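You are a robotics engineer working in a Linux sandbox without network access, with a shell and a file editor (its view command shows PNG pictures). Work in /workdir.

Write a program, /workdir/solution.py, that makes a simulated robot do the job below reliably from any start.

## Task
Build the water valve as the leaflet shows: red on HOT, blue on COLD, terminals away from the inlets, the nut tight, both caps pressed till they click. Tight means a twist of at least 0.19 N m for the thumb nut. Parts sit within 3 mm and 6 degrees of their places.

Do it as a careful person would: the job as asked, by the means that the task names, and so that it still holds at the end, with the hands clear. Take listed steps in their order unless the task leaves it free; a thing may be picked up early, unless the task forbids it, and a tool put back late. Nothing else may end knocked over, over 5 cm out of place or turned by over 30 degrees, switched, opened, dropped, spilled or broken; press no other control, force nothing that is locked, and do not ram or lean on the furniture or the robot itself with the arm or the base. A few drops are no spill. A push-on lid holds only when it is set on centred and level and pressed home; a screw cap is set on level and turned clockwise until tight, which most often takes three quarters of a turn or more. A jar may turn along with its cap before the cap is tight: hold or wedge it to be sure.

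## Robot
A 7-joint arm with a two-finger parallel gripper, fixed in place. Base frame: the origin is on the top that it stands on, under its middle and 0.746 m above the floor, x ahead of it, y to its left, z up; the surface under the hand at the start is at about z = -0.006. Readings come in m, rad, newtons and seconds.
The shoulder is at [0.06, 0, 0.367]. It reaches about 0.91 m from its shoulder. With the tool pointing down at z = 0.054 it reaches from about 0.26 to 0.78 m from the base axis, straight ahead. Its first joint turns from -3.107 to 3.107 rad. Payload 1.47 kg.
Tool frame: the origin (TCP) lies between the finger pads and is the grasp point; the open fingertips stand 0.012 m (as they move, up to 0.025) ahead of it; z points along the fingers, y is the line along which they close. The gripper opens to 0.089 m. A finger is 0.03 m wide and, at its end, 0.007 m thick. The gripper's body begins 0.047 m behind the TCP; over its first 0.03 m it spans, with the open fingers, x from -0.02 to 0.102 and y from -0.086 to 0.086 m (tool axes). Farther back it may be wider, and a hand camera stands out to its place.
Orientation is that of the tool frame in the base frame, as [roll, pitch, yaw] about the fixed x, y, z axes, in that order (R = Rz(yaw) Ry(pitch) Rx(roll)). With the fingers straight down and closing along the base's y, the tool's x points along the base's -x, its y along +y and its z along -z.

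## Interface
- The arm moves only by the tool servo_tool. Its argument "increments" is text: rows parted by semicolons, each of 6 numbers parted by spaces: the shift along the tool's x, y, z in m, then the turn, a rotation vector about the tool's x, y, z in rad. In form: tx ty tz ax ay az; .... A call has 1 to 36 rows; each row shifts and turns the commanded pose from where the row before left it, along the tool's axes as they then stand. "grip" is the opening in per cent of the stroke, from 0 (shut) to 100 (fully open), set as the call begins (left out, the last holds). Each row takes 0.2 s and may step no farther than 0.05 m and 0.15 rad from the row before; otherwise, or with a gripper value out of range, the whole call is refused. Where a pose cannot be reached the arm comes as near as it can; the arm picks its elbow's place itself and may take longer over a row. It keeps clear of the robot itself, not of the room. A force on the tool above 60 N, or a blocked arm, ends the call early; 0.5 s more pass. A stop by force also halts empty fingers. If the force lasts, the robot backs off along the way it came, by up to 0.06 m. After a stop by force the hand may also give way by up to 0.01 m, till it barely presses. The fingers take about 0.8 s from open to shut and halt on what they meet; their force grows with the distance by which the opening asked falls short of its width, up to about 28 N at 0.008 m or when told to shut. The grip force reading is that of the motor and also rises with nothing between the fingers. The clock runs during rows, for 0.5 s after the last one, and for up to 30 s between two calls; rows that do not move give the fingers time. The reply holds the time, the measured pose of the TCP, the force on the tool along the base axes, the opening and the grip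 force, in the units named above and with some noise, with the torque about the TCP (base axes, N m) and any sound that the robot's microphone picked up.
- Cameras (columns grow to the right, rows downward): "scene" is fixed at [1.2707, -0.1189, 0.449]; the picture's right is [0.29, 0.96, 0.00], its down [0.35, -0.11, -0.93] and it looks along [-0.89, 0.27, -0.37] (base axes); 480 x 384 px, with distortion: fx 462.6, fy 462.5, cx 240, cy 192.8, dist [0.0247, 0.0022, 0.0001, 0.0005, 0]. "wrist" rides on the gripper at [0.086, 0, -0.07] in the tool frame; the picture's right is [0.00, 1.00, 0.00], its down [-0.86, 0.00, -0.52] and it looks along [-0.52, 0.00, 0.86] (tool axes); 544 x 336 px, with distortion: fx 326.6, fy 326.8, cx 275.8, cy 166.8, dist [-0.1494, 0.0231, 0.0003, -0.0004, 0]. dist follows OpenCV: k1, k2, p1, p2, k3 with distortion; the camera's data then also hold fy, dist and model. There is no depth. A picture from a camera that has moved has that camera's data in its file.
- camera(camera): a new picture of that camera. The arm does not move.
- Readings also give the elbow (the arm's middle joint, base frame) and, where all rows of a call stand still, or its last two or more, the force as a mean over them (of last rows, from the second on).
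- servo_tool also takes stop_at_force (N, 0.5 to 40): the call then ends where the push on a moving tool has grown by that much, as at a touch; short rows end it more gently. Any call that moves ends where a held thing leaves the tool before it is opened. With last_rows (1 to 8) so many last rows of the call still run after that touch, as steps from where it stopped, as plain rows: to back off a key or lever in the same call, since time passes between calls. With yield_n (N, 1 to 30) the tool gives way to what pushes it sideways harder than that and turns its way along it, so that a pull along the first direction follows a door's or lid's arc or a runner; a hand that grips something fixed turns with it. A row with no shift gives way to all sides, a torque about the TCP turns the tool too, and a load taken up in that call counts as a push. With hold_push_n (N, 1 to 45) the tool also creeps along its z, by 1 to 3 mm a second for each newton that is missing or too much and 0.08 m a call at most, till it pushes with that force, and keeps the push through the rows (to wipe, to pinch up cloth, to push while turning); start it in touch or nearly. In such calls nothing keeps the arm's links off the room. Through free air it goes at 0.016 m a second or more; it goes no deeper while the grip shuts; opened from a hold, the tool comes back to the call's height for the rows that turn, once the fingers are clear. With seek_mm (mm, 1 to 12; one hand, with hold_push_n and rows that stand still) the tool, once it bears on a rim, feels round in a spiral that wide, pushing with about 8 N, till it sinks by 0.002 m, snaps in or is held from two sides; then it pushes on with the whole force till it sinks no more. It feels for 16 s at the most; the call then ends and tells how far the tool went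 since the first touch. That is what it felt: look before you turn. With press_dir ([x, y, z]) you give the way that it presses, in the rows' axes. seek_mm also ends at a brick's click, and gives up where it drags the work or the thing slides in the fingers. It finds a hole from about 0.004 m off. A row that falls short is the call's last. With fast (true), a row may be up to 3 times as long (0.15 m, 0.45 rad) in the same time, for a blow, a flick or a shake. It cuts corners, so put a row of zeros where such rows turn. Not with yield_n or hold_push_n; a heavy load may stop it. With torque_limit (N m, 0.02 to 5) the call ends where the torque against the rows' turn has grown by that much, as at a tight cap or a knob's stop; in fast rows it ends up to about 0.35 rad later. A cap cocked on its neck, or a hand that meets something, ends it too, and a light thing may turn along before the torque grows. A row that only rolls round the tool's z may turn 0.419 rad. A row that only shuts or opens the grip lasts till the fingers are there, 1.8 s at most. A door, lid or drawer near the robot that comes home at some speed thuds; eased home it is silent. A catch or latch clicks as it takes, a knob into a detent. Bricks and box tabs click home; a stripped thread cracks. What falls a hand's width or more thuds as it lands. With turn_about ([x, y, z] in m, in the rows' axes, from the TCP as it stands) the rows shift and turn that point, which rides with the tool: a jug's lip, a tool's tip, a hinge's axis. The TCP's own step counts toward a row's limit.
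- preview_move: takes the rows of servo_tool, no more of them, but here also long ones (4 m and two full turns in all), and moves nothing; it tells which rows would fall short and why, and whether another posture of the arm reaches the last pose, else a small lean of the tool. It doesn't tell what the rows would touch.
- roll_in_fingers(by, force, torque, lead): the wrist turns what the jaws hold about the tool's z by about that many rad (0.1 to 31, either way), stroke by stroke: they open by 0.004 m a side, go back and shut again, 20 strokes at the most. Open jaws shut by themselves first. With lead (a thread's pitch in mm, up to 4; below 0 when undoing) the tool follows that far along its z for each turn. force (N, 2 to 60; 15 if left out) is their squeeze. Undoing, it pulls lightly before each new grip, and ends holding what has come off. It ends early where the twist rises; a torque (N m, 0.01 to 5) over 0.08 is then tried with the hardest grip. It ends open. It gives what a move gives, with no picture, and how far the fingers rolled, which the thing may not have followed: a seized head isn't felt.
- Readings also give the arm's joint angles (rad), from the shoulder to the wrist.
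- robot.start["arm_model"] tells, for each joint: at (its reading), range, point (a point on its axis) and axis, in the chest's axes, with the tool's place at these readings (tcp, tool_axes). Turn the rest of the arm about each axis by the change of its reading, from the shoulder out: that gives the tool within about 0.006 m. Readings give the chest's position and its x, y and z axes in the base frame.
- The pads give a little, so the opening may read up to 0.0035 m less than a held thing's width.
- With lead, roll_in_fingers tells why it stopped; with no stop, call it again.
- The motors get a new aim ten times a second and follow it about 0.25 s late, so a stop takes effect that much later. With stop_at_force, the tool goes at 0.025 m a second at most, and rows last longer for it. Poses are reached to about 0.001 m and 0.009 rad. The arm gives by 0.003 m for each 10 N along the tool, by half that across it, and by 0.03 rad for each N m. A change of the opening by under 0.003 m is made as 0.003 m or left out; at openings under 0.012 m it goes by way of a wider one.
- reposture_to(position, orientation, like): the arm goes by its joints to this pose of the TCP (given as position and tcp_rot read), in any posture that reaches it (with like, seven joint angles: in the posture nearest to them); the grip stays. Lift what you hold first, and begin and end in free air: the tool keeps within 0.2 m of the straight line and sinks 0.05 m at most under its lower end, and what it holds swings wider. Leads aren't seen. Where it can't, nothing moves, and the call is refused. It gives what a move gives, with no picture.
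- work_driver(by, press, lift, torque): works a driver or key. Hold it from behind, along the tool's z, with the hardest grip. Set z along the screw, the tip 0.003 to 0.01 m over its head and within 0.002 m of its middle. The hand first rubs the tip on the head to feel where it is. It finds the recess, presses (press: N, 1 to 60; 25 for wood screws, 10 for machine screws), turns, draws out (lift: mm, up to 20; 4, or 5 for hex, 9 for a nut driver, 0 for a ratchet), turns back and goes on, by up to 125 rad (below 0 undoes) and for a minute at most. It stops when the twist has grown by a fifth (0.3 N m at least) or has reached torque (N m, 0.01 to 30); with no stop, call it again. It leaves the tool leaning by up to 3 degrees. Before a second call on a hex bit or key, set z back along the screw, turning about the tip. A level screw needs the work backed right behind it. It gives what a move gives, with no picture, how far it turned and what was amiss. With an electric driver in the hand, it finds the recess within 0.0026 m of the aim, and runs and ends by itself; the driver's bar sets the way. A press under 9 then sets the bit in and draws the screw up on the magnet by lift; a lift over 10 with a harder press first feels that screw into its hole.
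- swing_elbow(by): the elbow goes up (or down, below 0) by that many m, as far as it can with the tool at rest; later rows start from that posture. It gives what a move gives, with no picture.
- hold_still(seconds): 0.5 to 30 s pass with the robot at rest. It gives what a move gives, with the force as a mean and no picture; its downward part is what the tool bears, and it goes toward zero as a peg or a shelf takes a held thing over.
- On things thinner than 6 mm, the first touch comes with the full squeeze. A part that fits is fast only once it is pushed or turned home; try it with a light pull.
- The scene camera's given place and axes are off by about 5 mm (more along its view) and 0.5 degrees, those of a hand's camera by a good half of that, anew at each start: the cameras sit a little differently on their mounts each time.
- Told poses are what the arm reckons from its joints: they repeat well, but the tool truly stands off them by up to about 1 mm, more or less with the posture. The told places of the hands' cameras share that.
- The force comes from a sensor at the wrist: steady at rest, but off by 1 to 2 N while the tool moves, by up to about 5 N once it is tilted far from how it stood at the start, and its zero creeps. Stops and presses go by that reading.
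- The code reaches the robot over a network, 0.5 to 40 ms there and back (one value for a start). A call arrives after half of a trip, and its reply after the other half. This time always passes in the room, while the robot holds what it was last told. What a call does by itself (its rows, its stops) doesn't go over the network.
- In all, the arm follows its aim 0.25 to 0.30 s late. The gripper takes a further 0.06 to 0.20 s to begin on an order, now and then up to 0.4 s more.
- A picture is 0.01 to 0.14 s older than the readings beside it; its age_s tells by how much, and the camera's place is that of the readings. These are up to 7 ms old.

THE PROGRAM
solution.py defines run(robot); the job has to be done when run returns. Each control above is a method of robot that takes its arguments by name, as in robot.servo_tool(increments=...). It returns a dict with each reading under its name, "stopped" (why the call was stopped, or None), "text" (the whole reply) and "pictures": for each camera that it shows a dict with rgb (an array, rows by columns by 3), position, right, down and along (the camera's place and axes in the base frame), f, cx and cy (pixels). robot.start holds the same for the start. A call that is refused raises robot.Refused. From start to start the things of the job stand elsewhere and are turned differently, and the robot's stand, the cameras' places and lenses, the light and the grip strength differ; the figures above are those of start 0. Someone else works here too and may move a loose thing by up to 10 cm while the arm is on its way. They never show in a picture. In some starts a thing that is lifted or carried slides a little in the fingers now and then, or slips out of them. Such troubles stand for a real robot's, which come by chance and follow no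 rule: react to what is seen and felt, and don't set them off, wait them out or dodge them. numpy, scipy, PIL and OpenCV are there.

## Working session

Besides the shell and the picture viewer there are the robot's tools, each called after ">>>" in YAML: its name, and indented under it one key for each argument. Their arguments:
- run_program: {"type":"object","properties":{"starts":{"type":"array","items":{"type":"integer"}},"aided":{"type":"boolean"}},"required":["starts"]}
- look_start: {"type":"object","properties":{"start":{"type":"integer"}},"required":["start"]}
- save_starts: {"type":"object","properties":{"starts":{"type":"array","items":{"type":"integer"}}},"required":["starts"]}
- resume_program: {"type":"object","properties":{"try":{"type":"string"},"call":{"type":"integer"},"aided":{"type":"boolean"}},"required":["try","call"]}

Start 0 reads:
time_s: 0.0
position: [0.2142, 0.476, 0.3184]
tcp_rot: [3.141, 0.0, -3.141]
contact_force: [0.0, 0.0, 0.0]
torque: [0.0, 0.0, 0.0]
width: 0.0888
grasp_force: 0.0
joint angles: [1.152, 0.11, 0.11, 1.934, -0.014, 1.098, -1.873]
elbow: [0.089, 0.079, 0.652]
chest position: [-0.0, 0.0, 0.367]
chest axes: [[1.0, 0.0, 0.0], [0.0, 1.0, 0.0], [0.0, 0.0, 1.0]]
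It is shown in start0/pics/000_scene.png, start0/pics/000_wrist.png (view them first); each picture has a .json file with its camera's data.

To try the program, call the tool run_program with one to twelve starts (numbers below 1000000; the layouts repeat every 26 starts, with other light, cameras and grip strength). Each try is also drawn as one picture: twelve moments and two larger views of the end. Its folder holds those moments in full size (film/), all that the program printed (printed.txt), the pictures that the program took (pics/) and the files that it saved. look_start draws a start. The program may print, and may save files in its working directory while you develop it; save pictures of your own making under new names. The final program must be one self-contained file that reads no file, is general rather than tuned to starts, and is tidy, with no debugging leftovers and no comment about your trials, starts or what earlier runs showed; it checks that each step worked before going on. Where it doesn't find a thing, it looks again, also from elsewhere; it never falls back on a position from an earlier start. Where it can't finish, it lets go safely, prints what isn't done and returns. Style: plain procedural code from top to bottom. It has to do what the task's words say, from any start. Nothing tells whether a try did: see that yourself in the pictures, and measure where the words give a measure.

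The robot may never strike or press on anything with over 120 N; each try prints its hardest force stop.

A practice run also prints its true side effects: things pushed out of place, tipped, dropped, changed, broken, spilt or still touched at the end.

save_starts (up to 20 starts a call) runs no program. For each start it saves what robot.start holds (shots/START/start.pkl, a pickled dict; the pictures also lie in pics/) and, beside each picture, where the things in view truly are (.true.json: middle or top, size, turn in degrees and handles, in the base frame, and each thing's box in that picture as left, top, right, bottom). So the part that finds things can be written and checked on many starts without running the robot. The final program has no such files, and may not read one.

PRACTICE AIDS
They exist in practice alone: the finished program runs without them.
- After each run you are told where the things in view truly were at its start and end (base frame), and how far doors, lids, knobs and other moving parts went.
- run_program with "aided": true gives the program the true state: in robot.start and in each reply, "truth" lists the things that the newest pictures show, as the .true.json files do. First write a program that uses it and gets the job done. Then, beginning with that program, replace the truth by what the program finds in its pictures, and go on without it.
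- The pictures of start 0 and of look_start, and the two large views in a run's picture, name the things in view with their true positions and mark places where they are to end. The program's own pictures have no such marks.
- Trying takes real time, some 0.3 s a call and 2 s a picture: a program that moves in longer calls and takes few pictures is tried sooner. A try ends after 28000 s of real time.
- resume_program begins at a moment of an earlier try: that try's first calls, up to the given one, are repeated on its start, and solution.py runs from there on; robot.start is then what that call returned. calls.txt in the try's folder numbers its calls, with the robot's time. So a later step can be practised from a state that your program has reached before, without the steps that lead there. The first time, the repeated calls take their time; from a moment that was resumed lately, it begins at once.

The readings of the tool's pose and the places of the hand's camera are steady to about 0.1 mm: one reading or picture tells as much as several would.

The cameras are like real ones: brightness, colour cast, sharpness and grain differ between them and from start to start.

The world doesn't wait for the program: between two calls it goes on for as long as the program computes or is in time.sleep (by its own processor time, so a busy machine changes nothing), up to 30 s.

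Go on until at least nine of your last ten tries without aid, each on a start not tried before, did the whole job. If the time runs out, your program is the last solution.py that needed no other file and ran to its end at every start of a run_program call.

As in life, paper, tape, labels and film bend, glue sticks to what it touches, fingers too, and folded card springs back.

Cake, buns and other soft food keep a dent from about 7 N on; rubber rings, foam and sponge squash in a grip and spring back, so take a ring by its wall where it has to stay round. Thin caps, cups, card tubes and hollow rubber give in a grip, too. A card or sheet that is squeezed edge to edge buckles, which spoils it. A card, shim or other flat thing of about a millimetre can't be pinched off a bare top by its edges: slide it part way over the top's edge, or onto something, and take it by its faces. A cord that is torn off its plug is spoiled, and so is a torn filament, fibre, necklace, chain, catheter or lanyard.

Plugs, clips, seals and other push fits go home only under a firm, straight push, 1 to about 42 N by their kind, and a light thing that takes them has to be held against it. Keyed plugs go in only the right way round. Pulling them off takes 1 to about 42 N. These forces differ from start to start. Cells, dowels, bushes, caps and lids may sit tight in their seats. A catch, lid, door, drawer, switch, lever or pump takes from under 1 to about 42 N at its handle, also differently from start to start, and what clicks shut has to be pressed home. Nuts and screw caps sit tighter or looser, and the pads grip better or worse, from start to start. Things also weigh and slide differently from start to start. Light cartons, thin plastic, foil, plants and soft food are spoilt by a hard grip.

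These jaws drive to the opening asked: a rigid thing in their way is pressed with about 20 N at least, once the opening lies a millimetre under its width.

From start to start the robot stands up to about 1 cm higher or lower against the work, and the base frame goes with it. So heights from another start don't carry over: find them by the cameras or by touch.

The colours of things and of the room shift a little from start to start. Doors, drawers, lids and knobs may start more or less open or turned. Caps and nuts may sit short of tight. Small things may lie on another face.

View /workdir/start0/pics/000_scene.png

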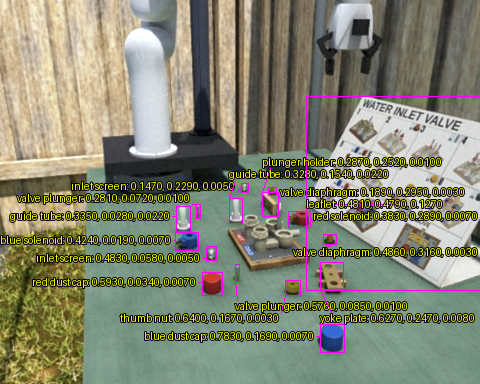

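View /workdir/start0/pics/000_wrist.png

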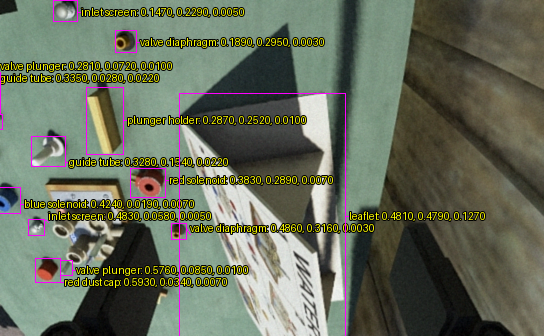

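```bash
cd /workdir; ls -laR . | head -50; cat start0/pics/*.json; nproc; python3 -c "import cv2, scipy, numpy; print(cv2.__version__, scipy.__version__, numpy.__version__)"
```

```text
.:
total 16
drwxr-xr-x  4 agent agent 4096 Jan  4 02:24 .
drwxr-xr-x 22 root  root  4096 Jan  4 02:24 ..
drwxr-xr-x  2 agent agent 4096 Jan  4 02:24 pics
drwxr-xr-x  3 agent agent 4096 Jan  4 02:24 start0

./pics:
total 8
drwxr-xr-x 2 agent agent 4096 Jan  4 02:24 .
drwxr-xr-x 4 agent agent 4096 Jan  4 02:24 ..

./start0:
total 12
drwxr-xr-x 3 agent agent 4096 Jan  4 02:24 .
drwxr-xr-x 4 agent agent 4096 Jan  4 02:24 ..
drwxr-xr-x 2 agent agent 4096 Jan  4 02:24 pics

./start0/pics:
total 648
drwxr-xr-x 2 agent agent   4096 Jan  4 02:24 .
drwxr-xr-x 3 agent agent   4096 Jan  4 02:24 ..
-rw-r--r-- 1 agent agent    273 Jan  1  1970 000_scene.json
-rw-r--r-- 1 agent agent 329868 Jan  1  1970 000_scene.png
-rw-r--r-- 1 agent agent    275 Jan  1  1970 000_wrist.json
-rw-r--r-- 1 agent agent 311344 Jan  1  1970 000_wrist.png
{"position": [1.2707, -0.1189, 0.449], "right": [0.2938, 0.9559, 0.0], "down": [0.3499, -0.1075, -0.9306], "along": [-0.8895, 0.2734, -0.366], "f": 462.6, "cx": 240.0, "cy": 192.8, "fy": 462.5, "dist": [0.0247, 0.0022, 0.0001, 0.0005, 0], "model": "radial", "age_s": 0.091}{"position": [0.1273, 0.476, 0.3884], "right": [0.0012, 1.0, -0.0006], "down": [0.8566, -0.0007, 0.5161], "along": [0.5161, -0.0011, -0.8566], "f": 326.6, "cx": 275.8, "cy": 166.8, "fy": 326.8, "dist": [-0.1494, 0.0231, 0.0003, -0.0004, 0], "model": "radial", "age_s": 0.095}2
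4.12.0 1.16.1 2.3.5
```

>>> save_starts:
  starts: [0,1,2,3,4,5,6,7,8,9,10,11]

```text
shots/0: start.pkl, pics/000_scene.true.json, pics/000_wrist.true.json
shots/1: start.pkl, pics/000_scene.true.json, pics/000_wrist.true.json
shots/2: start.pkl, pics/000_scene.true.json, pics/000_wrist.true.json
shots/3: start.pkl, pics/000_scene.true.json, pics/000_wrist.true.json
shots/4: start.pkl, pics/000_scene.true.json, pics/000_wrist.true.json
shots/5: start.pkl, pics/000_scene.true.json, pics/000_wrist.true.json
shots/6: start.pkl, pics/000_scene.true.json, pics/000_wrist.true.json
shots/7: start.pkl, pics/000_scene.true.json, pics/000_wrist.true.json
shots/8: start.pkl, pics/000_scene.true.json, pics/000_wrist.true.json
shots/9: start.pkl, pics/000_scene.true.json, pics/000_wrist.true.json
shots/10: start.pkl, pics/000_scene.true.json, pics/000_wrist.true.json
shots/11: start.pkl, pics/000_scene.true.json, pics/000_wrist.true.json
```

```bash
cd /workdir; ls -R shots | head -30; cat shots/0/pics/*.true.json
```

```text
shots:
0
1
10
11
2
3
4
5
6
7
8
9

shots/0:
pics
start.pkl

shots/0/pics:
000_scene.json
000_scene.png
000_scene.true.json
000_wrist.json
000_wrist.png
000_wrist.true.json

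shots/1:
pics
start.pkl

{"time_s": 0.0, "things": [{"name": "valve diaphragm", "centre": [0.486, 0.316, 0.003], "size": [0.024, 0.024, 0.017], "yaw": 51.0, "tilt": 0, "foot_top_z": [-0.006, 0.011], "box": [323, 234, 336, 244]}, {"name": "valve plunger", "centre": [0.576, 0.085, 0.01], "size": [0.008, 0.008, 0.032], "yaw": 16.0, "tilt": 0, "foot_top_z": [-0.006, 0.026], "box": [235, 264, 239, 281]}, {"name": "guide tube", "centre": [0.335, 0.028, 0.022], "size": [0.032, 0.032, 0.055], "yaw": -30.0, "tilt": 0, "foot_top_z": [-0.006, 0.049], "box": [176, 206, 190, 231]}, {"name": "red solenoid", "centre": [0.383, 0.289, 0.007], "size": [0.032, 0.047, 0.026], "yaw": 160.0, "tilt": 0, "foot_top_z": [-0.006, 0.02], "box": [288, 211, 310, 227]}, {"name": "inlet screen", "centre": [0.147, 0.229, 0.005], "size": [0.019, 0.019, 0.022], "yaw": 169.0, "tilt": 0, "foot_top_z": [-0.006, 0.017], "box": [241, 183, 248, 192]}, {"name": "valve diaphragm", "centre": [0.189, 0.295, 0.003], "size": [0.024, 0.024, 0.017], "yaw": -28.0, "tilt": 0, "foot_top_z": [-0.006, 0.011], "box": [268, 187, 276, 195]}, {"name": "valve plunger", "centre": [0.281, 0.072, 0.01], "size": [0.008, 0.008, 0.032], "yaw": -88.0, "tilt": 0, "foot_top_z": [-0.006, 0.026], "box": [196, 204, 200, 218]}, {"name": "guide tube", "centre": [0.328, 0.154, 0.022], "size": [0.032, 0.032, 0.055], "yaw": 80.0, "tilt": 0, "foot_top_z": [-0.006, 0.049], "box": [229, 198, 242, 223]}, {"name": "blue solenoid", "centre": [0.424, 0.019, 0.007], "size": [0.032, 0.047, 0.026], "yaw": -159.0, "tilt": 0, "foot_top_z": [-0.006, 0.02], "box": [175, 232, 198, 250]}, {"name": "inlet screen", "centre": [0.483, 0.058, 0.005], "size": [0.019, 0.019, 0.022], "yaw": -36.0, "tilt": 0, "foot_top_z": [-0.006, 0.017], "box": [206, 246, 216, 260]},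 {"name": "yoke plate", "centre": [0.627, 0.247, 0.008], "size": [0.088, 0.026, 0.003], "yaw": -17.0, "tilt": 0, "foot_top_z": [0.006, 0.009], "box": [320, 262, 343, 289]}, {"name": "red dust cap", "centre": [0.593, 0.034, 0.007], "size": [0.032, 0.032, 0.026], "yaw": -166.0, "tilt": 0, "foot_top_z": [-0.006, 0.02], "box": [202, 272, 222, 295]}, {"name": "blue dust cap", "centre": [0.783, 0.169, 0.007], "size": [0.032, 0.032, 0.026], "yaw": -88.0, "tilt": 0, "foot_top_z": [-0.006, 0.02], "box": [320, 324, 344, 352]}, {"name": "thumb nut", "centre": [0.64, 0.167, 0.003], "size": [0.025, 0.025, 0.017], "yaw": 118.0, "tilt": 0, "foot_top_z": [-0.006, 0.011], "box": [285, 280, 300, 295]}, {"name": "leaflet", "centre": [0.481, 0.479, 0.127], "size": [0.42, 0.193, 0.265], "yaw": 10.0, "tilt": 0, "foot_top_z": [-0.006, 0.26], "box": [306, 96, 482, 290]}, {"name": "plunger holder", "centre": [0.287, 0.252, 0.01], "size": [0.08, 0.032, 0.014], "yaw": 0.0, "tilt": 90, "foot_top_z": [-0.006, 0.026], "box": [262, 192, 278, 216]}]}{"time_s": 0.0, "things": [{"name": "valve diaphragm", "centre": [0.486, 0.316, 0.003], "size": [0.024, 0.024, 0.017], "yaw": 51.0, "tilt": 0, "foot_top_z": [-0.006, 0.011], "box": [171, 223, 186, 239]}, {"name": "valve plunger", "centre": [0.576, 0.085, 0.01], "size": [0.008, 0.008, 0.032], "yaw": 16.0, "tilt": 0, "foot_top_z": [-0.006, 0.026], "box": [60, 260, 72, 275]}, {"name": "guide tube", "centre": [0.335, 0.028, 0.022], "size": [0.032, 0.032, 0.055], "yaw": -30.0, "tilt": 0, "foot_top_z": [-0.006, 0.049], "box": [-14, 142, -2, 161]}, {"name": "red solenoid", "centre": [0.383, 0.289, 0.007], "size": [0.032, 0.047, 0.026], "yaw": 160.0, "tilt": 0, "foot_top_z": [-0.006, 0.02], "box": [130, 168, 165, 197]}, {"name": "inlet screen", "centre": [0.147, 0.229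, 0.005], "size": [0.019, 0.019, 0.022], "yaw": 169.0, "tilt": 0, "foot_top_z": [-0.006, 0.017], "box": [53, 0, 77, 21]}, {"name": "valve diaphragm", "centre": [0.189, 0.295, 0.003], "size": [0.024, 0.024, 0.017], "yaw": -28.0, "tilt": 0, "foot_top_z": [-0.006, 0.011], "box": [115, 30, 136, 52]}, {"name": "valve plunger", "centre": [0.281, 0.072, 0.01], "size": [0.008, 0.008, 0.032], "yaw": -88.0, "tilt": 0, "foot_top_z": [-0.006, 0.026], "box": [-13, 114, 2, 129]}, {"name": "guide tube", "centre": [0.328, 0.154, 0.022], "size": [0.032, 0.032, 0.055], "yaw": 80.0, "tilt": 0, "foot_top_z": [-0.006, 0.049], "box": [31, 136, 65, 166]}, {"name": "blue solenoid", "centre": [0.424, 0.019, 0.007], "size": [0.032, 0.047, 0.026], "yaw": -159.0, "tilt": 0, "foot_top_z": [-0.006, 0.02], "box": [-9, 187, 20, 213]}, {"name": "inlet screen", "centre": [0.483, 0.058, 0.005], "size": [0.019, 0.019, 0.022], "yaw": -36.0, "tilt": 0, "foot_top_z": [-0.006, 0.017], "box": [28, 219, 44, 235]}, {"name": "yoke plate", "centre": [0.627, 0.247, 0.008], "size": [0.088, 0.026, 0.003], "yaw": -17.0, "tilt": 0, "foot_top_z": [0.006, 0.009]}, {"name": "red dust cap", "centre": [0.593, 0.034, 0.007], "size": [0.032, 0.032, 0.026], "yaw": -166.0, "tilt": 0, "foot_top_z": [-0.006, 0.02], "box": [35, 258, 60, 282]}, {"name": "blue dust cap", "centre": [0.783, 0.169, 0.007], "size": [0.032, 0.032, 0.026], "yaw": -88.0, "tilt": 0, "foot_top_z": [-0.006, 0.02]}, {"name": "thumb nut", "centre": [0.64, 0.167, 0.003], "size": [0.025, 0.025, 0.017], "yaw": 118.0, "tilt": 0, "foot_top_z": [-0.006, 0.011]}, {"name": "leaflet", "centre": [0.481, 0.479, 0.127], "size": [0.42, 0.193, 0.265], "yaw": 10.0, "tilt": 0, "foot_top_z": [-0.006, 0.26], "box": [179, 93, 345, 358]}, {"name": "plunger holder", "centre": [0.287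, 0.252, 0.01], "size": [0.08, 0.032, 0.014], "yaw": 0.0, "tilt": 90, "foot_top_z": [-0.006, 0.026], "box": [86, 87, 123, 154]}]}
```

```bash
cd /workdir; cat > /tmp/a.py <<'E'
import json,pickle,cv2,numpy as np
s=pickle.load(open('shots/0/start.pkl','rb'))
for k,v in s.items():
    if k=='pictures':
        for c,p in v.items(): print(c,{a:(b if a!='rgb' else b.shape) for a,b in p.items()})
    else: print(k,v)
for i in range(12):
    t=json.load(open(f'shots/{i}/pics/000_scene.true.json'))
    s=pickle.load(open(f'shots/{i}/start.pkl','rb'))
    print('---',i,s['position'],s['tcp_rot'],s['pictures']['scene']['position'],s['pictures']['scene']['rgb'].shape,s['pictures']['wrist']['rgb'].shape,s['pictures']['wrist']['f'])
    if i<6:
      for th in t['things']: print('  ',th['name'],th['centre'],th['size'],th['yaw'],th['tilt'],th['foot_top_z'])
ims=[cv2.imread(f'shots/{i}/pics/000_scene.png') for i in range(12)]
cv2.imwrite('/tmp/m.png',np.vstack([np.hstack(ims[i*4:i*4+4]) for i in range(3)]))
cv2.imwrite('/tmp/s0.png',cv2.resize(ims[0][80:380,140:480],None,fx=4,fy=4,interpolation=cv2.INTER_CUBIC))
E
python3 /tmp/a.py
```

```text
stopped None
text time_s: 0.0
position: [0.2142, 0.476, 0.3184]
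tcp_rot: [3.141, 0.0, -3.141]
contact_force: [0.0, 0.0, 0.0]
torque: [0.0, 0.0, 0.0]
width: 0.0888
grasp_force: 0.0
joint angles: [1.152, 0.11, 0.11, 1.934, -0.014, 1.098, -1.873]
elbow: [0.089, 0.079, 0.652]
chest position: [-0.0, 0.0, 0.367]
chest axes: [[1.0, 0.0, 0.0], [0.0, 1.0, 0.0], [0.0, 0.0, 1.0]]
time_s 0.0
position [0.2142, 0.476, 0.3184]
tcp_rot [3.141, 0.0, -3.141]
contact_force [0.0, 0.0, 0.0]
torque [0.0, 0.0, 0.0]
width 0.0888
grasp_force 0.0
joint angles [1.152, 0.11, 0.11, 1.934, -0.014, 1.098, -1.873]
elbow [0.089, 0.079, 0.652]
chest position [-0.0, 0.0, 0.367]
chest axes [[1.0, 0.0, 0.0], [0.0, 1.0, 0.0], [0.0, 0.0, 1.0]]
scene {'position': array([ 1.2707, -0.1189,  0.449 ]), 'right': array([0.2938, 0.9559, 0.    ]), 'down': array([ 0.3499, -0.1075, -0.9306]), 'along': array([-0.8895,  0.2734, -0.366 ]), 'f': 462.6, 'cx': 240.0, 'cy': 192.8, 'fy': 462.5, 'dist': array([0.0247, 0.0022, 0.0001, 0.0005, 0.    ]), 'model': 'radial', 'age_s': 0.091, 'rgb': (384, 480, 3)}
wrist {'position': array([0.1273, 0.476 , 0.3884]), 'right': array([ 1.2e-03,  1.0e+00, -6.0e-04]), 'down': array([ 8.566e-01, -7.000e-04,  5.161e-01]), 'along': array([ 0.5161, -0.0011, -0.8566]), 'f': 326.6, 'cx': 275.8, 'cy': 166.8, 'fy': 326.8, 'dist': array([-0.1494,  0.0231,  0.0003, -0.0004,  0.    ]), 'model': 'radial', 'age_s': 0.095, 'rgb': (336, 544, 3)}
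arm_model {'at': [1.15157, 0.11065, 0.11065, 1.93452, -0.01414, 1.09729, -1.87361], 'range': [[-3.05433, 3.05433], [-2.02458, 2.05949], [-3.05433, 3.05433], [-0.05236, 3.15905], [-3.05433, 3.05433], [-1.65806, 3.10669], [-3.05433, 3.05433]], 'point': [[0.06, 0.0, 0.0], [0.06, 0.0, 0.0], [0.0732, 0.0296, 0.2912], [0.089, 0.0793, 0.2855], [0.1916, 0.4036, 0.1982], [0.1916, 0.4036, 0.1982], [0.2143, 0.4761, 0.1012]], 'axis': [[0.0, 0.0, 1.0], [-0.9134, 0.4071, 0.0], [0.045, 0.1009, 0.9939], [-0.9524, 0.3045, 0.0122], [0.2657, 0.8493, -0.4562], [-0.9545, 0.2983, -0.0004], [0.0003, -0.0003, -1.0]], 'slides': [False, False, False, False, False, False, False], 'tcp': [0.2143, 0.4761, -0.0486], 'tool_axes': [[-1.0, 0.0002, -0.0003], [0.0002, 1.0, -0.0003], [0.0003, -0.0003, -1.0]]}
--- 0 [0.2142, 0.476, 0.3184] [3.141, 0.0, -3.141] [ 1.2707 -0.1189  0.449 ] (384, 480, 3) (336, 544, 3) 326.6
   valve diaphragm [0.486, 0.316, 0.003] [0.024, 0.024, 0.017] 51.0 0 [-0.006, 0.011]
   valve plunger [0.576, 0.085, 0.01] [0.008, 0.008, 0.032] 16.0 0 [-0.006, 0.026]
   guide tube [0.335, 0.028, 0.022] [0.032, 0.032, 0.055] -30.0 0 [-0.006, 0.049]
   red solenoid [0.383, 0.289, 0.007] [0.032, 0.047, 0.026] 160.0 0 [-0.006, 0.02]
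   inlet screen [0.147, 0.229, 0.005] [0.019, 0.019, 0.022] 169.0 0 [-0.006, 0.017]
   valve diaphragm [0.189, 0.295, 0.003] [0.024, 0.024, 0.017] -28.0 0 [-0.006, 0.011]
   valve plunger [0.281, 0.072, 0.01] [0.008, 0.008, 0.032] -88.0 0 [-0.006, 0.026]
   guide tube [0.328, 0.154, 0.022] [0.032, 0.032, 0.055] 80.0 0 [-0.006, 0.049]
   blue solenoid [0.424, 0.019, 0.007] [0.032, 0.047, 0.026] -159.0 0 [-0.006, 0.02]
   inlet screen [0.483, 0.058, 0.005] [0.019, 0.019, 0.022] -36.0 0 [-0.006, 0.017]
   yoke plate [0.627, 0.247, 0.008] [0.088, 0.026, 0.003] -17.0 0 [0.006, 0.009]
   red dust cap [0.593, 0.034, 0.007] [0.032, 0.032, 0.026] -166.0 0 [-0.006, 0.02]
   blue dust cap [0.783, 0.169, 0.007] [0.032, 0.032, 0.026] -88.0 0 [-0.006, 0.02]
   thumb nut [0.64, 0.167, 0.003] [0.025, 0.025, 0.017] 118.0 0 [-0.006, 0.011]
   leaflet [0.481, 0.479, 0.127] [0.42, 0.193, 0.265] 10.0 0 [-0.006, 0.26]
   plunger holder [0.287, 0.252, 0.01] [0.08, 0.032, 0.014] 0.0 90 [-0.006, 0.026]
--- 1 [0.4625, -0.0082, 0.2843] [3.14, 0.0, 3.14] [ 1.2174 -0.523   0.4623] (384, 480, 3) (336, 544, 3) 326.6
   valve diaphragm [0.352, 0.124, 0.001] [0.024, 0.024, 0.017] 64.0 0 [-0.007, 0.01]
   valve plunger [0.269, 0.013, 0.009] [0.008, 0.008, 0.032] -154.0 0 [-0.007, 0.025]
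   guide tube [0.205, 0.363, 0.02] [0.032, 0.032, 0.055] -137.0 0 [-0.007, 0.048]
   red solenoid [0.397, 0.04, 0.006] [0.032, 0.047, 0.026] -7.0 0 [-0.007, 0.019]
   inlet screen [0.173, 0.153, 0.004] [0.019, 0.019, 0.022] -20.0 0 [-0.007, 0.015]
   valve diaphragm [0.475, 0.264, 0.001] [0.024, 0.024, 0.017] 156.0 0 [-0.007, 0.01]
   valve plunger [0.448, -0.006, 0.009] [0.008, 0.008, 0.032] 139.0 0 [-0.007, 0.025]
   guide tube [0.58, 0.239, 0.02] [0.032, 0.032, 0.055] -41.0 0 [-0.007, 0.048]
   blue solenoid [0.738, 0.066, 0.006] [0.032, 0.047, 0.026] -4.0 0 [-0.007, 0.019]
   inlet screen [0.358, -0.088, 0.004] [0.019, 0.019, 0.022] -97.0 0 [-0.007, 0.015]
   yoke plate [0.673, 0.146, 0.006] [0.088, 0.026, 0.003] -31.0 0 [0.005, 0.008]
   red dust cap [0.734, -0.075, 0.006] [0.032, 0.032, 0.026] -85.0 0 [-0.007, 0.019]
   blue dust cap [0.795, 0.029, 0.006] [0.032, 0.032, 0.026] 25.0 0 [-0.007, 0.019]
   thumb nut [0.641, 0.214, 0.001] [0.025, 0.025, 0.017] 174.0 0 [-0.007, 0.01]
   plate rest [0.673, 0.146, -0.001] [0.042, 0.048, 0.012] -31.0 0 [-0.007, 0.005]
   plunger holder [0.304, 0.219, 0.0] [0.08, 0.032, 0.014] -3.0 0 [-0.007, 0.007]
--- 2 [0.202, 0.2932, 0.3173] [-3.142, 0.0, -3.142] [ 1.1901 -0.3876  0.4621] (384, 480, 3) (336, 544, 3) 326.6
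   valve diaphragm [0.567, 0.015, -0.001] [0.024, 0.024, 0.017] -68.0 0 [-0.009, 0.008]
   valve plunger [0.295, 0.14, 0.007] [0.008, 0.008, 0.032] 141.0 0 [-0.009, 0.023]
   guide tube [0.379, 0.068, 0.018] [0.032, 0.032, 0.055] -50.0 0 [-0.009, 0.046]
   red solenoid [0.703, 0.144, 0.004] [0.032, 0.047, 0.026] -95.0 0 [-0.009, 0.017]
   inlet screen [0.155, 0.258, 0.002] [0.019, 0.019, 0.022] 91.0 0 [-0.009, 0.013]
   valve diaphragm [0.388, 0.178, -0.001] [0.024, 0.024, 0.017] -172.0 0 [-0.009, 0.008]
   valve plunger [0.706, 0.202, 0.007] [0.008, 0.008, 0.032] 130.0 0 [-0.009, 0.023]
   guide tube [0.33, 0.199, 0.018] [0.032, 0.032, 0.055] -13.0 0 [-0.009, 0.046]
   blue solenoid [0.456, 0.087, 0.004] [0.032, 0.047, 0.026] -39.0 0 [-0.009, 0.017]
   inlet screen [0.507, 0.152, 0.002] [0.019, 0.019, 0.022] 153.0 0 [-0.009, 0.013]
   yoke plate [0.681, 0.343, 0.004] [0.088, 0.026, 0.003] 25.0 0 [0.003, 0.006]
   red dust cap [0.801, 0.259, 0.004] [0.032, 0.032, 0.026] -77.0 0 [-0.009, 0.017]
   blue dust cap [0.563, 0.146, 0.004] [0.032, 0.032, 0.026] -65.0 0 [-0.009, 0.017]
   thumb nut [0.645, 0.197, -0.001] [0.025, 0.025, 0.017] -126.0 0 [-0.009, 0.008]
   plunger holder [0.325, 0.288, -0.002] [0.08, 0.032, 0.014] 3.0 0 [-0.009, 0.005]
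   leaflet [0.391, 0.479, 0.123] [0.42, 0.193, 0.265] -3.0 0 [-0.009, 0.256]
--- 3 [0.5039, 0.0434, 0.327] [-3.141, 0.0, 3.14] [0.3281 0.9556 0.3687] (384, 480, 3) (336, 544, 3) 326.6
   valve diaphragm [0.523, 0.184, 0.0] [0.024, 0.024, 0.017] -150.0 0 [-0.008, 0.009]
   guide tube [0.334, 0.129, 0.019] [0.032, 0.032, 0.055] 17.0 0 [-0.008, 0.047]
   red solenoid [0.192, -0.253, 0.005] [0.032, 0.047, 0.026] 117.0 0 [-0.008, 0.018]
   inlet screen [0.569, 0.261, 0.003] [0.019, 0.019, 0.022] -70.0 0 [-0.008, 0.014]
   valve diaphragm [0.628, 0.061, 0.0] [0.024, 0.024, 0.017] -8.0 0 [-0.008, 0.009]
   valve plunger [0.776, 0.245, 0.008] [0.008, 0.008, 0.032] -111.0 0 [-0.008, 0.024]
   guide tube [0.311, 0.228, 0.019] [0.032, 0.032, 0.055] -12.0 0 [-0.008, 0.047]
   blue solenoid [0.141, -0.188, 0.005] [0.032, 0.047, 0.026] -32.0 0 [-0.008, 0.018]
   inlet screen [0.654, 0.214, 0.003] [0.019, 0.019, 0.022] 0.0 0 [-0.008, 0.014]
   yoke plate [0.309, -0.131, 0.005] [0.088, 0.026, 0.003] -163.0 0 [0.004, 0.007]
   red dust cap [0.259, 0.126, 0.005] [0.032, 0.032, 0.026] -83.0 0 [-0.008, 0.018]
   blue dust cap [0.429, 0.243, 0.005] [0.032, 0.032, 0.026] -155.0 0 [-0.008, 0.018]
   thumb nut [0.159, -0.092, 0.0] [0.025, 0.025, 0.017] 166.0 0 [-0.008, 0.009]
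   leaflet [0.694, -0.1, 0.124] [0.42, 0.193, 0.265] -129.0 0 [-0.008, 0.257]
   plunger holder [0.622, 0.12, -0.001] [0.08, 0.032, 0.014] -140.0 0 [-0.008, 0.006]
   plate rest [0.309, -0.131, -0.002] [0.042, 0.048, 0.012] -163.0 0 [-0.008, 0.004]
--- 4 [0.4498, -0.1106, 0.301] [-3.14, 0.0, 3.142] [ 1.6525 -0.0454  0.6174] (384, 480, 3) (336, 544, 3) 326.6
   valve diaphragm [0.378, 0.227, 0.001] [0.024, 0.024, 0.017] -110.0 0 [-0.008, 0.009]
   valve plunger [0.196, 0.027, 0.008] [0.008, 0.008, 0.032] 70.0 0 [-0.008, 0.024]
   guide tube [0.448, -0.028, 0.02] [0.032, 0.032, 0.055] 46.0 0 [-0.008, 0.047]
   red solenoid [0.739, 0.13, 0.005] [0.032, 0.047, 0.026] -67.0 0 [-0.008, 0.018]
   inlet screen [0.337, 0.091, 0.004] [0.019, 0.019, 0.022] 136.0 0 [-0.008, 0.015]
   valve diaphragm [0.377, 0.148, 0.001] [0.024, 0.024, 0.017] 95.0 0 [-0.008, 0.009]
   valve plunger [0.628, 0.088, 0.008] [0.008, 0.008, 0.032] -81.0 0 [-0.008, 0.024]
   guide tube [0.549, 0.251, 0.02] [0.032, 0.032, 0.055] 163.0 0 [-0.008, 0.047]
   blue solenoid [0.824, 0.188, 0.005] [0.032, 0.047, 0.026] 13.0 0 [-0.008, 0.018]
   inlet screen [0.47, 0.202, 0.004] [0.019, 0.019, 0.022] -163.0 0 [-0.008, 0.015]
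   yoke plate [0.711, 0.203, 0.006] [0.088, 0.026, 0.003] -16.0 0 [0.004, 0.007]
   red dust cap [0.87, 0.025, 0.005] [0.032, 0.032, 0.026] -8.0 0 [-0.008, 0.018]
   blue dust cap [0.591, -0.042, 0.005] [0.032, 0.032, 0.026] -72.0 0 [-0.008, 0.018]
   thumb nut [0.716, -0.036, 0.001] [0.025, 0.025, 0.017] 164.0 0 [-0.008, 0.009]
   plunger holder [0.302, 0.181, -0.001] [0.08, 0.032, 0.014] 5.0 0 [-0.008, 0.006]
--- 5 [0.4616, 0.0356, 0.3291] [-3.141, 0.0, 3.14] [1.1464 0.4903 0.4881] (384, 480, 3) (336, 544, 3) 326.6
   valve diaphragm [0.736, -0.121, 0.007] [0.024, 0.024, 0.017] -175.0 0 [-0.001, 0.016]
   valve plunger [0.761, -0.214, 0.015] [0.008, 0.008, 0.032] -61.0 0 [-0.001, 0.031]
   guide tube [0.671, 0.043, 0.026] [0.032, 0.032, 0.055] 121.0 0 [-0.001, 0.054]
   red solenoid [0.373, 0.076, 0.012] [0.032, 0.047, 0.026] -24.0 0 [-0.001, 0.025]
   inlet screen [0.589, 0.085, 0.01] [0.019, 0.019, 0.022] 64.0 0 [-0.001, 0.021]
   valve diaphragm [0.618, 0.002, 0.007] [0.024, 0.024, 0.017] 120.0 0 [-0.001, 0.016]
   valve plunger [0.602, 0.049, 0.015] [0.008, 0.008, 0.032] 164.0 0 [-0.001, 0.031]
   guide tube [0.645, -0.213, 0.026] [0.032, 0.032, 0.055] -102.0 0 [-0.001, 0.054]
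   blue solenoid [0.355, -0.12, 0.012] [0.032, 0.047, 0.026] 131.0 0 [-0.001, 0.025]
   inlet screen [0.523, -0.232, 0.01] [0.019, 0.019, 0.022] 125.0 0 [-0.001, 0.021]
   yoke plate [0.324, -0.196, 0.012] [0.088, 0.026, 0.003] -177.0 0 [0.011, 0.014]
   red dust cap [0.421, -0.179, 0.012] [0.032, 0.032, 0.026] -10.0 0 [-0.001, 0.025]
   blue dust cap [0.339, -0.294, 0.012] [0.032, 0.032, 0.026] 173.0 0 [-0.001, 0.025]
   thumb nut [0.473, 0.046, 0.007] [0.025, 0.025, 0.017] 64.0 0 [-0.001, 0.016]
   plate rest [0.324, -0.196, 0.005] [0.042, 0.048, 0.012] -177.0 0 [-0.001, 0.011]
--- 6 [0.5054, 0.0364, 0.3427] [-3.142, 0.0, -3.142] [ 0.4266 -1.2488  0.6542] (384, 480, 3) (336, 544, 3) 326.6
--- 7 [0.3922, 0.3627, 0.3608] [3.141, 0.0, -3.142] [ 1.1981 -0.2349  0.5404] (384, 480, 3) (336, 544, 3) 326.6
--- 8 [0.4679, 0.2191, 0.2921] [-3.141, 0.002, -3.14] [1.0827 1.1625 0.6467] (384, 480, 3) (336, 544, 3) 326.6
--- 9 [0.2754, -0.2956, 0.321] [3.142, 0.0, 3.141] [ 0.8061 -0.82    0.5382] (384, 480, 3) (336, 544, 3) 326.6
--- 10 [0.1792, 0.3294, 0.3779] [3.141, 0.0, 3.142] [1.3264 0.0258 0.3507] (384, 480, 3) (336, 544, 3) 326.6
--- 11 [0.2507, 0.3638, 0.376] [-3.141, 0.0, 3.141] [1.2929 0.0382 0.4455] (384, 480, 3) (336, 544, 3) 326.6
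```

View /tmp/m.png

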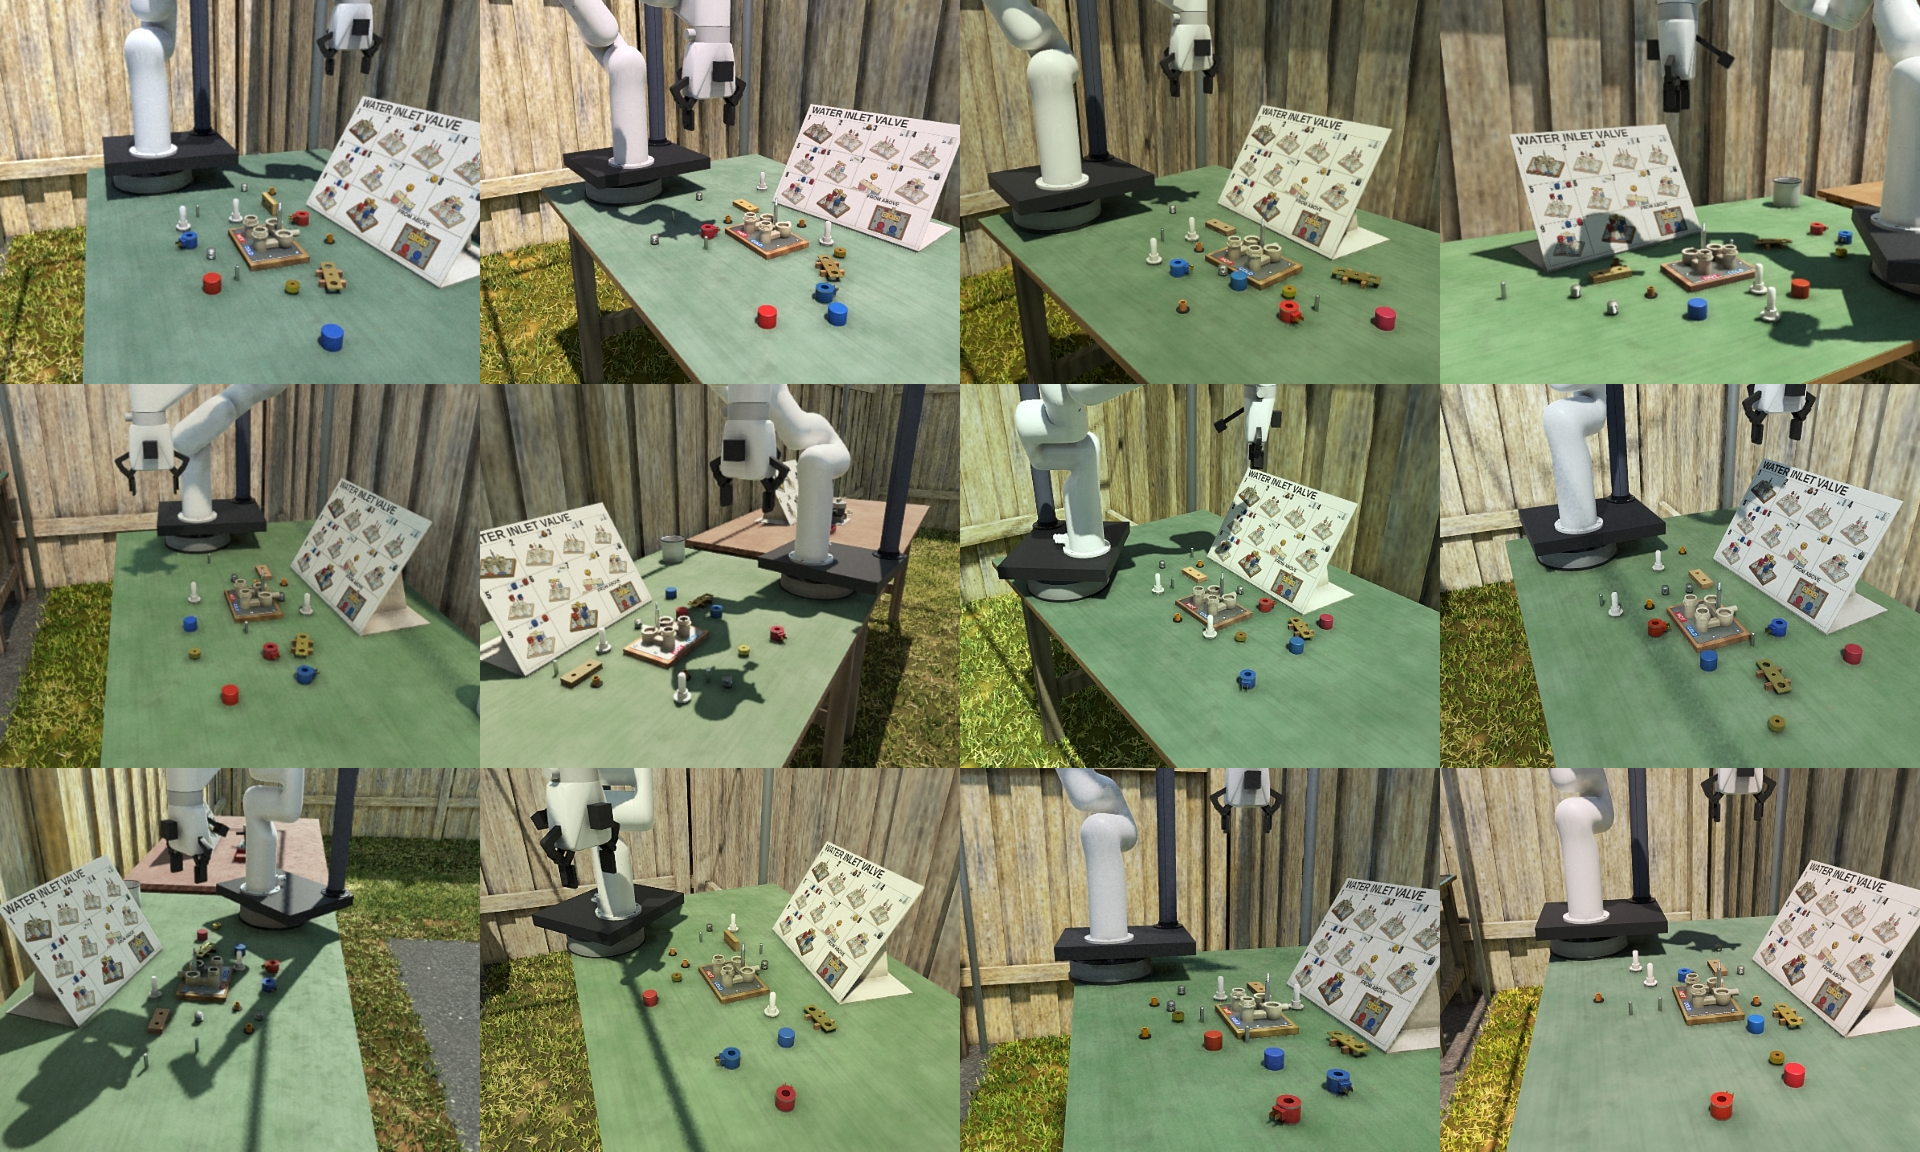

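View /tmp/s0.png

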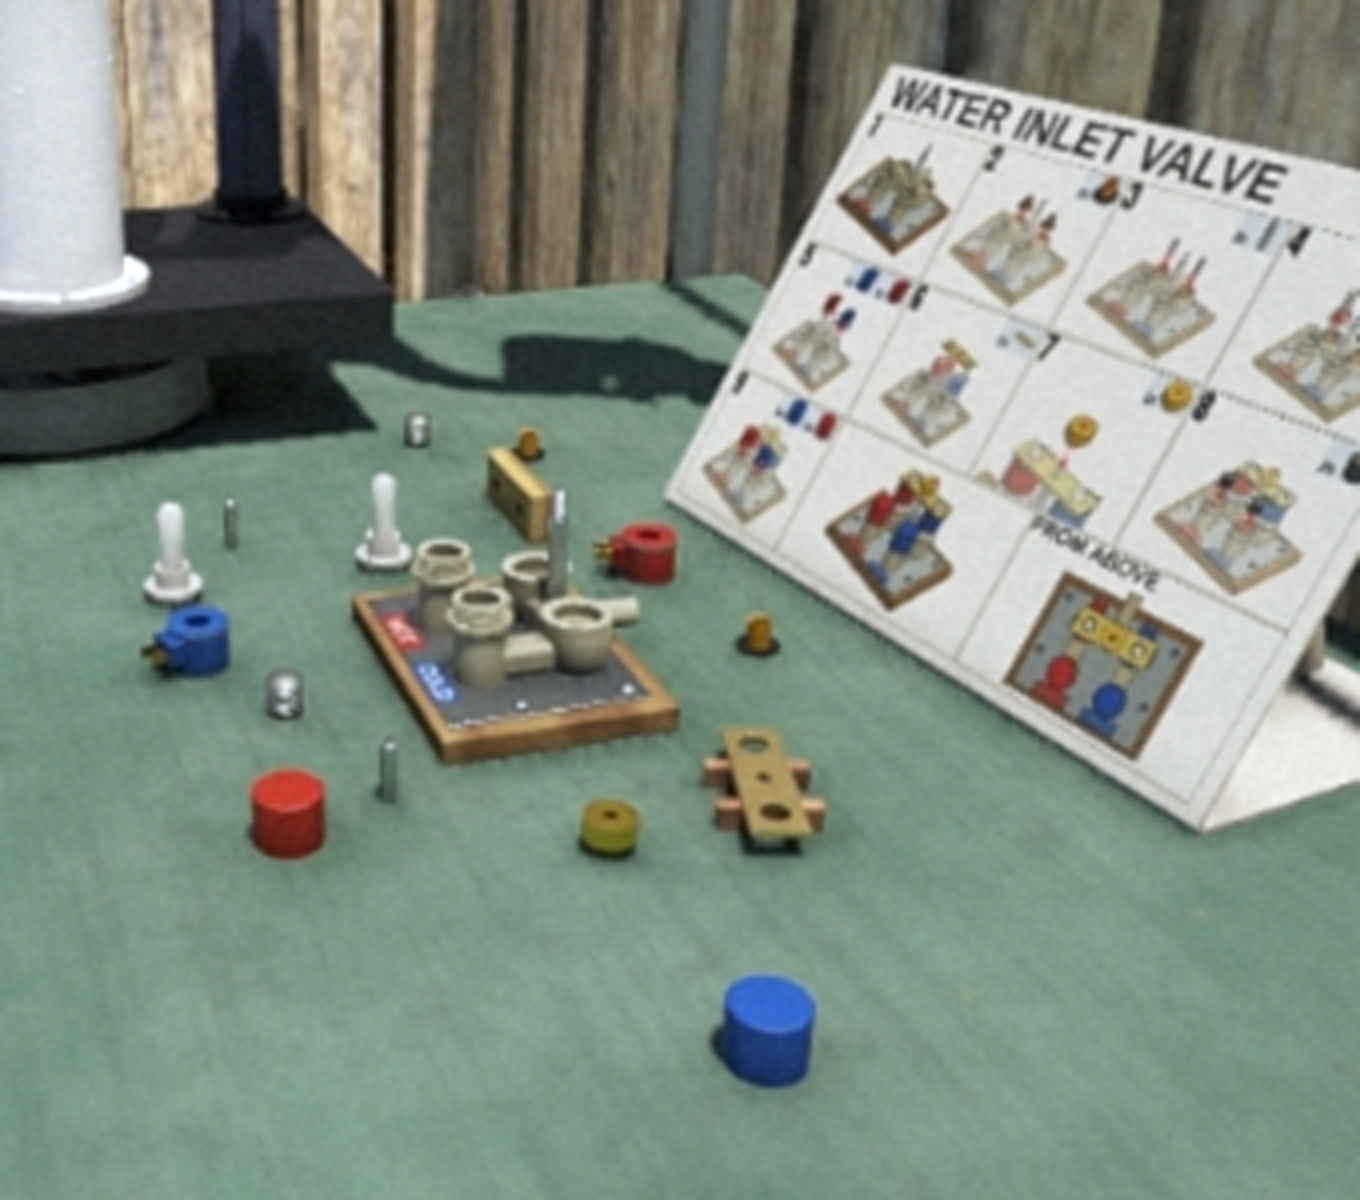

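>>> save_starts:
  starts: [12,13,14,15,16,17,18,19,20,21,22,23,24,25,26,27,52,53]

```text
shots/12: start.pkl, pics/000_scene.true.json, pics/000_wrist.true.json
shots/13: start.pkl, pics/000_scene.true.json, pics/000_wrist.true.json
shots/14: start.pkl, pics/000_scene.true.json, pics/000_wrist.true.json
shots/15: start.pkl, pics/000_scene.true.json, pics/000_wrist.true.json
shots/16: start.pkl, pics/000_scene.true.json, pics/000_wrist.true.json
shots/17: start.pkl, pics/000_scene.true.json, pics/000_wrist.true.json
shots/18: start.pkl, 
shots/19: start.pkl, 
shots/20: start.pkl, pics/000_scene.true.json, pics/000_wrist.true.json
shots/21: start.pkl, pics/000_scene.true.json, pics/000_wrist.true.json
shots/22: start.pkl, pics/000_scene.true.json, pics/000_wrist.true.json
shots/23: start.pkl, pics/000_scene.true.json, pics/000_wrist.true.json
shots/24: start.pkl, 
shots/25: start.pkl, 
shots/26: start.pkl, pics/000_scene.true.json, pics/000_wrist.true.json
shots/27: start.pkl, pics/000_scene.true.json, pics/000_wrist.true.json
shots/52: start.pkl, pics/000_scene.true.json, pics/000_wrist.true.json
shots/53: start.pkl, pics/000_scene.true.json, pics/000_wrist.true.json
```

>>> look_start:
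  start: 1

```text
time_s: 0.0
position: [0.4625, -0.0082, 0.2843]
tcp_rot: [3.14, 0.0, 3.14]
contact_force: [0.0, 0.0, 0.0]
torque: [0.0, 0.0, 0.0]
width: 0.0888
grasp_force: 0.1
joint angles: [1.339, -0.585, -1.225, 2.318, -0.611, 1.127, -2.674]
elbow: [0.074, -0.1541, 0.6209]
chest position: [-0.0, -0.0001, 0.367]
chest axes: [[1.0, 0.0001, 0.0], [-0.0001, 1.0, 0.0], [0.0, 0.0, 1.0]]
pictures: runs/003_start1/pics/000_scene.png, runs/003_start1/pics/000_wrist.png
```

```bash
cd /workdir; ls shots/18 shots/18/pics; cat > /tmp/a.py <<'E'
import json,pickle,cv2,numpy as np,os
ids=list(range(12,28))+[52,53,0,1]
ims=[cv2.imread(f'shots/{i}/pics/000_scene.png') for i in ids]
for i,im in zip(ids,ims): cv2.putText(im,str(i),(5,25),0,1,(0,255,255),2)
cv2.imwrite('/tmp/m.png',np.vstack([np.hstack(ims[i*4:i*4+4]) for i in range(5)]))
for i in list(range(28))+[52,53]:
    s=pickle.load(open(f'shots/{i}/start.pkl','rb'))
    f=f'shots/{i}/pics/000_scene.true.json'
    if not os.path.exists(f): print(i,'none',s['position'],s['pictures']['scene']['position']); continue
    T={}
    for c in ('scene','wrist'):
        for th in json.load(open(f'shots/{i}/pics/000_{c}.true.json'))['things']:
            T[(th['name'],tuple(th['centre']))]=th
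    r=[(round(float(np.hypot(th['centre'][0]-0.06,th['centre'][1])),3),th['name']) for th in T.values() if th['name'] not in('leaflet',)]
    r.sort()
    print(i,len(T),r[0],r[-2:],[(th['name'],th['tilt']) for th in T.values() if th['tilt']], [(th['centre'],th['yaw']) for th in T.values() if th['name']=='leaflet'], set(k[0] for k in T)-{'valve diaphragm','valve plunger','guide tube','red solenoid','blue solenoid','inlet screen','yoke plate','red dust cap','blue dust cap','thumb nut','leaflet','plunger holder','plate rest'})
E
python3 /tmp/a.py
```

```text
shots/18:
pics
start.pkl

shots/18/pics:
000_scene.json
000_scene.png
000_wrist.json
000_wrist.png
0 16 (0.232, 'valve plunger') [(0.618, 'yoke plate'), (0.742, 'blue dust cap')] [('plunger holder', 90)] [([0.481, 0.479, 0.127], 10.0)] set()
1 16 (0.19, 'inlet screen') [(0.681, 'blue solenoid'), (0.736, 'blue dust cap')] [] [] set()
2 16 (0.274, 'valve plunger') [(0.709, 'yoke plate'), (0.785, 'red dust cap')] [] [([0.391, 0.479, 0.123], -3.0)] set()
3 16 (0.135, 'thumb nut') [(0.631, 'inlet screen'), (0.757, 'valve plunger')] [] [([0.694, -0.1, 0.124], -129.0)] set()
4 15 (0.139, 'valve plunger') [(0.787, 'blue solenoid'), (0.81, 'red dust cap')] [] [] set()
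5 15 (0.318, 'blue solenoid') [(0.687, 'valve diaphragm'), (0.733, 'valve plunger')] [] [] set()
6 16 (0.2, 'guide tube') [(0.614, 'blue dust cap'), (0.65, 'red dust cap')] [] [([0.582, 0.079, 0.129], -54.0)] set()
7 16 (0.216, 'guide tube') [(0.736, 'red dust cap'), (0.736, 'thumb nut')] [] [([0.402, 0.446, 0.128], 5.0)] set()
8 16 (0.151, 'thumb nut') [(0.705, 'valve plunger'), (0.782, 'valve plunger')] [] [([0.645, 0.022, 0.126], -147.0)] set()
9 14 (0.165, 'valve diaphragm') [(0.618, 'yoke plate'), (0.706, 'red solenoid')] [] [] set()
10 16 (0.232, 'inlet screen') [(0.741, 'blue solenoid'), (0.755, 'red solenoid')] [] [([0.397, 0.548, 0.126], 4.0)] set()
11 16 (0.191, 'guide tube') [(0.74, 'red solenoid'), (0.743, 'red dust cap')] [] [([0.402, 0.552, 0.127], 5.0)] set()
12 16 (0.202, 'inlet screen') [(0.805, 'blue dust cap'), (0.809, 'red dust cap')] [('plunger holder', 90)] [([0.402, 0.577, 0.13], 16.0)] set()
13 16 (0.291, 'guide tube') [(0.693, 'blue dust cap'), (0.752, 'red solenoid')] [] [([0.639, 0.069, 0.128], -40.0)] set()
14 14 (0.285, 'valve diaphragm') [(0.782, 'thumb nut'), (0.813, 'red dust cap')] [] [] set()
15 14 (0.234, 'valve plunger') [(0.716, 'blue dust cap'), (0.803, 'red dust cap')] [] [] set()
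16 16 (0.19, 'guide tube') [(0.612, 'yoke plate'), (0.652, 'thumb nut')] [] [([0.269, 0.562, 0.127], 4.0)] set()
17 16 (0.133, 'blue solenoid') [(0.603, 'valve diaphragm'), (0.821, 'inlet screen')] [] [([0.407, -0.417, 0.131], 173.0)] set()
18 none [0.4515, 0.1018, 0.3145] [ 1.2183 -0.4747  0.4459]
19 none [0.0933, 0.348, 0.3775] [ 1.0946 -0.1791  0.5022]
20 15 (0.145, 'inlet screen') [(0.604, 'yoke plate'), (0.701, 'red dust cap')] [('plunger holder', 90)] [([0.544, 0.418, 0.123], -7.0)] set()
21 14 (0.278, 'valve diaphragm') [(0.807, 'red dust cap'), (0.808, 'blue dust cap')] [] [] set()
22 14 (0.335, 'guide tube') [(0.742, 'blue dust cap'), (0.796, 'red dust cap')] [] [] set()
23 16 (0.285, 'inlet screen') [(0.645, 'blue dust cap'), (0.776, 'yoke plate')] [] [([0.507, 0.559, 0.127], -9.0)] set()
24 none [0.4433, 0.1953, 0.3033] [ 1.5592 -0.2059  0.5959]
25 none [0.4679, 0.2574, 0.2803] [ 1.2032 -0.3067  0.4546]
26 16 (0.232, 'valve plunger') [(0.618, 'yoke plate'), (0.742, 'blue dust cap')] [('plunger holder', 90)] [([0.481, 0.479, 0.127], 10.0)] set()
27 14 (0.19, 'inlet screen') [(0.681, 'blue solenoid'), (0.736, 'blue dust cap')] [] [] set()
52 16 (0.232, 'valve plunger') [(0.618, 'yoke plate'), (0.742, 'blue dust cap')] [('plunger holder', 90)] [([0.481, 0.479, 0.127], 10.0)] set()
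53 14 (0.19, 'inlet screen') [(0.681, 'blue solenoid'), (0.736, 'blue dust cap')] [] [] set()
```

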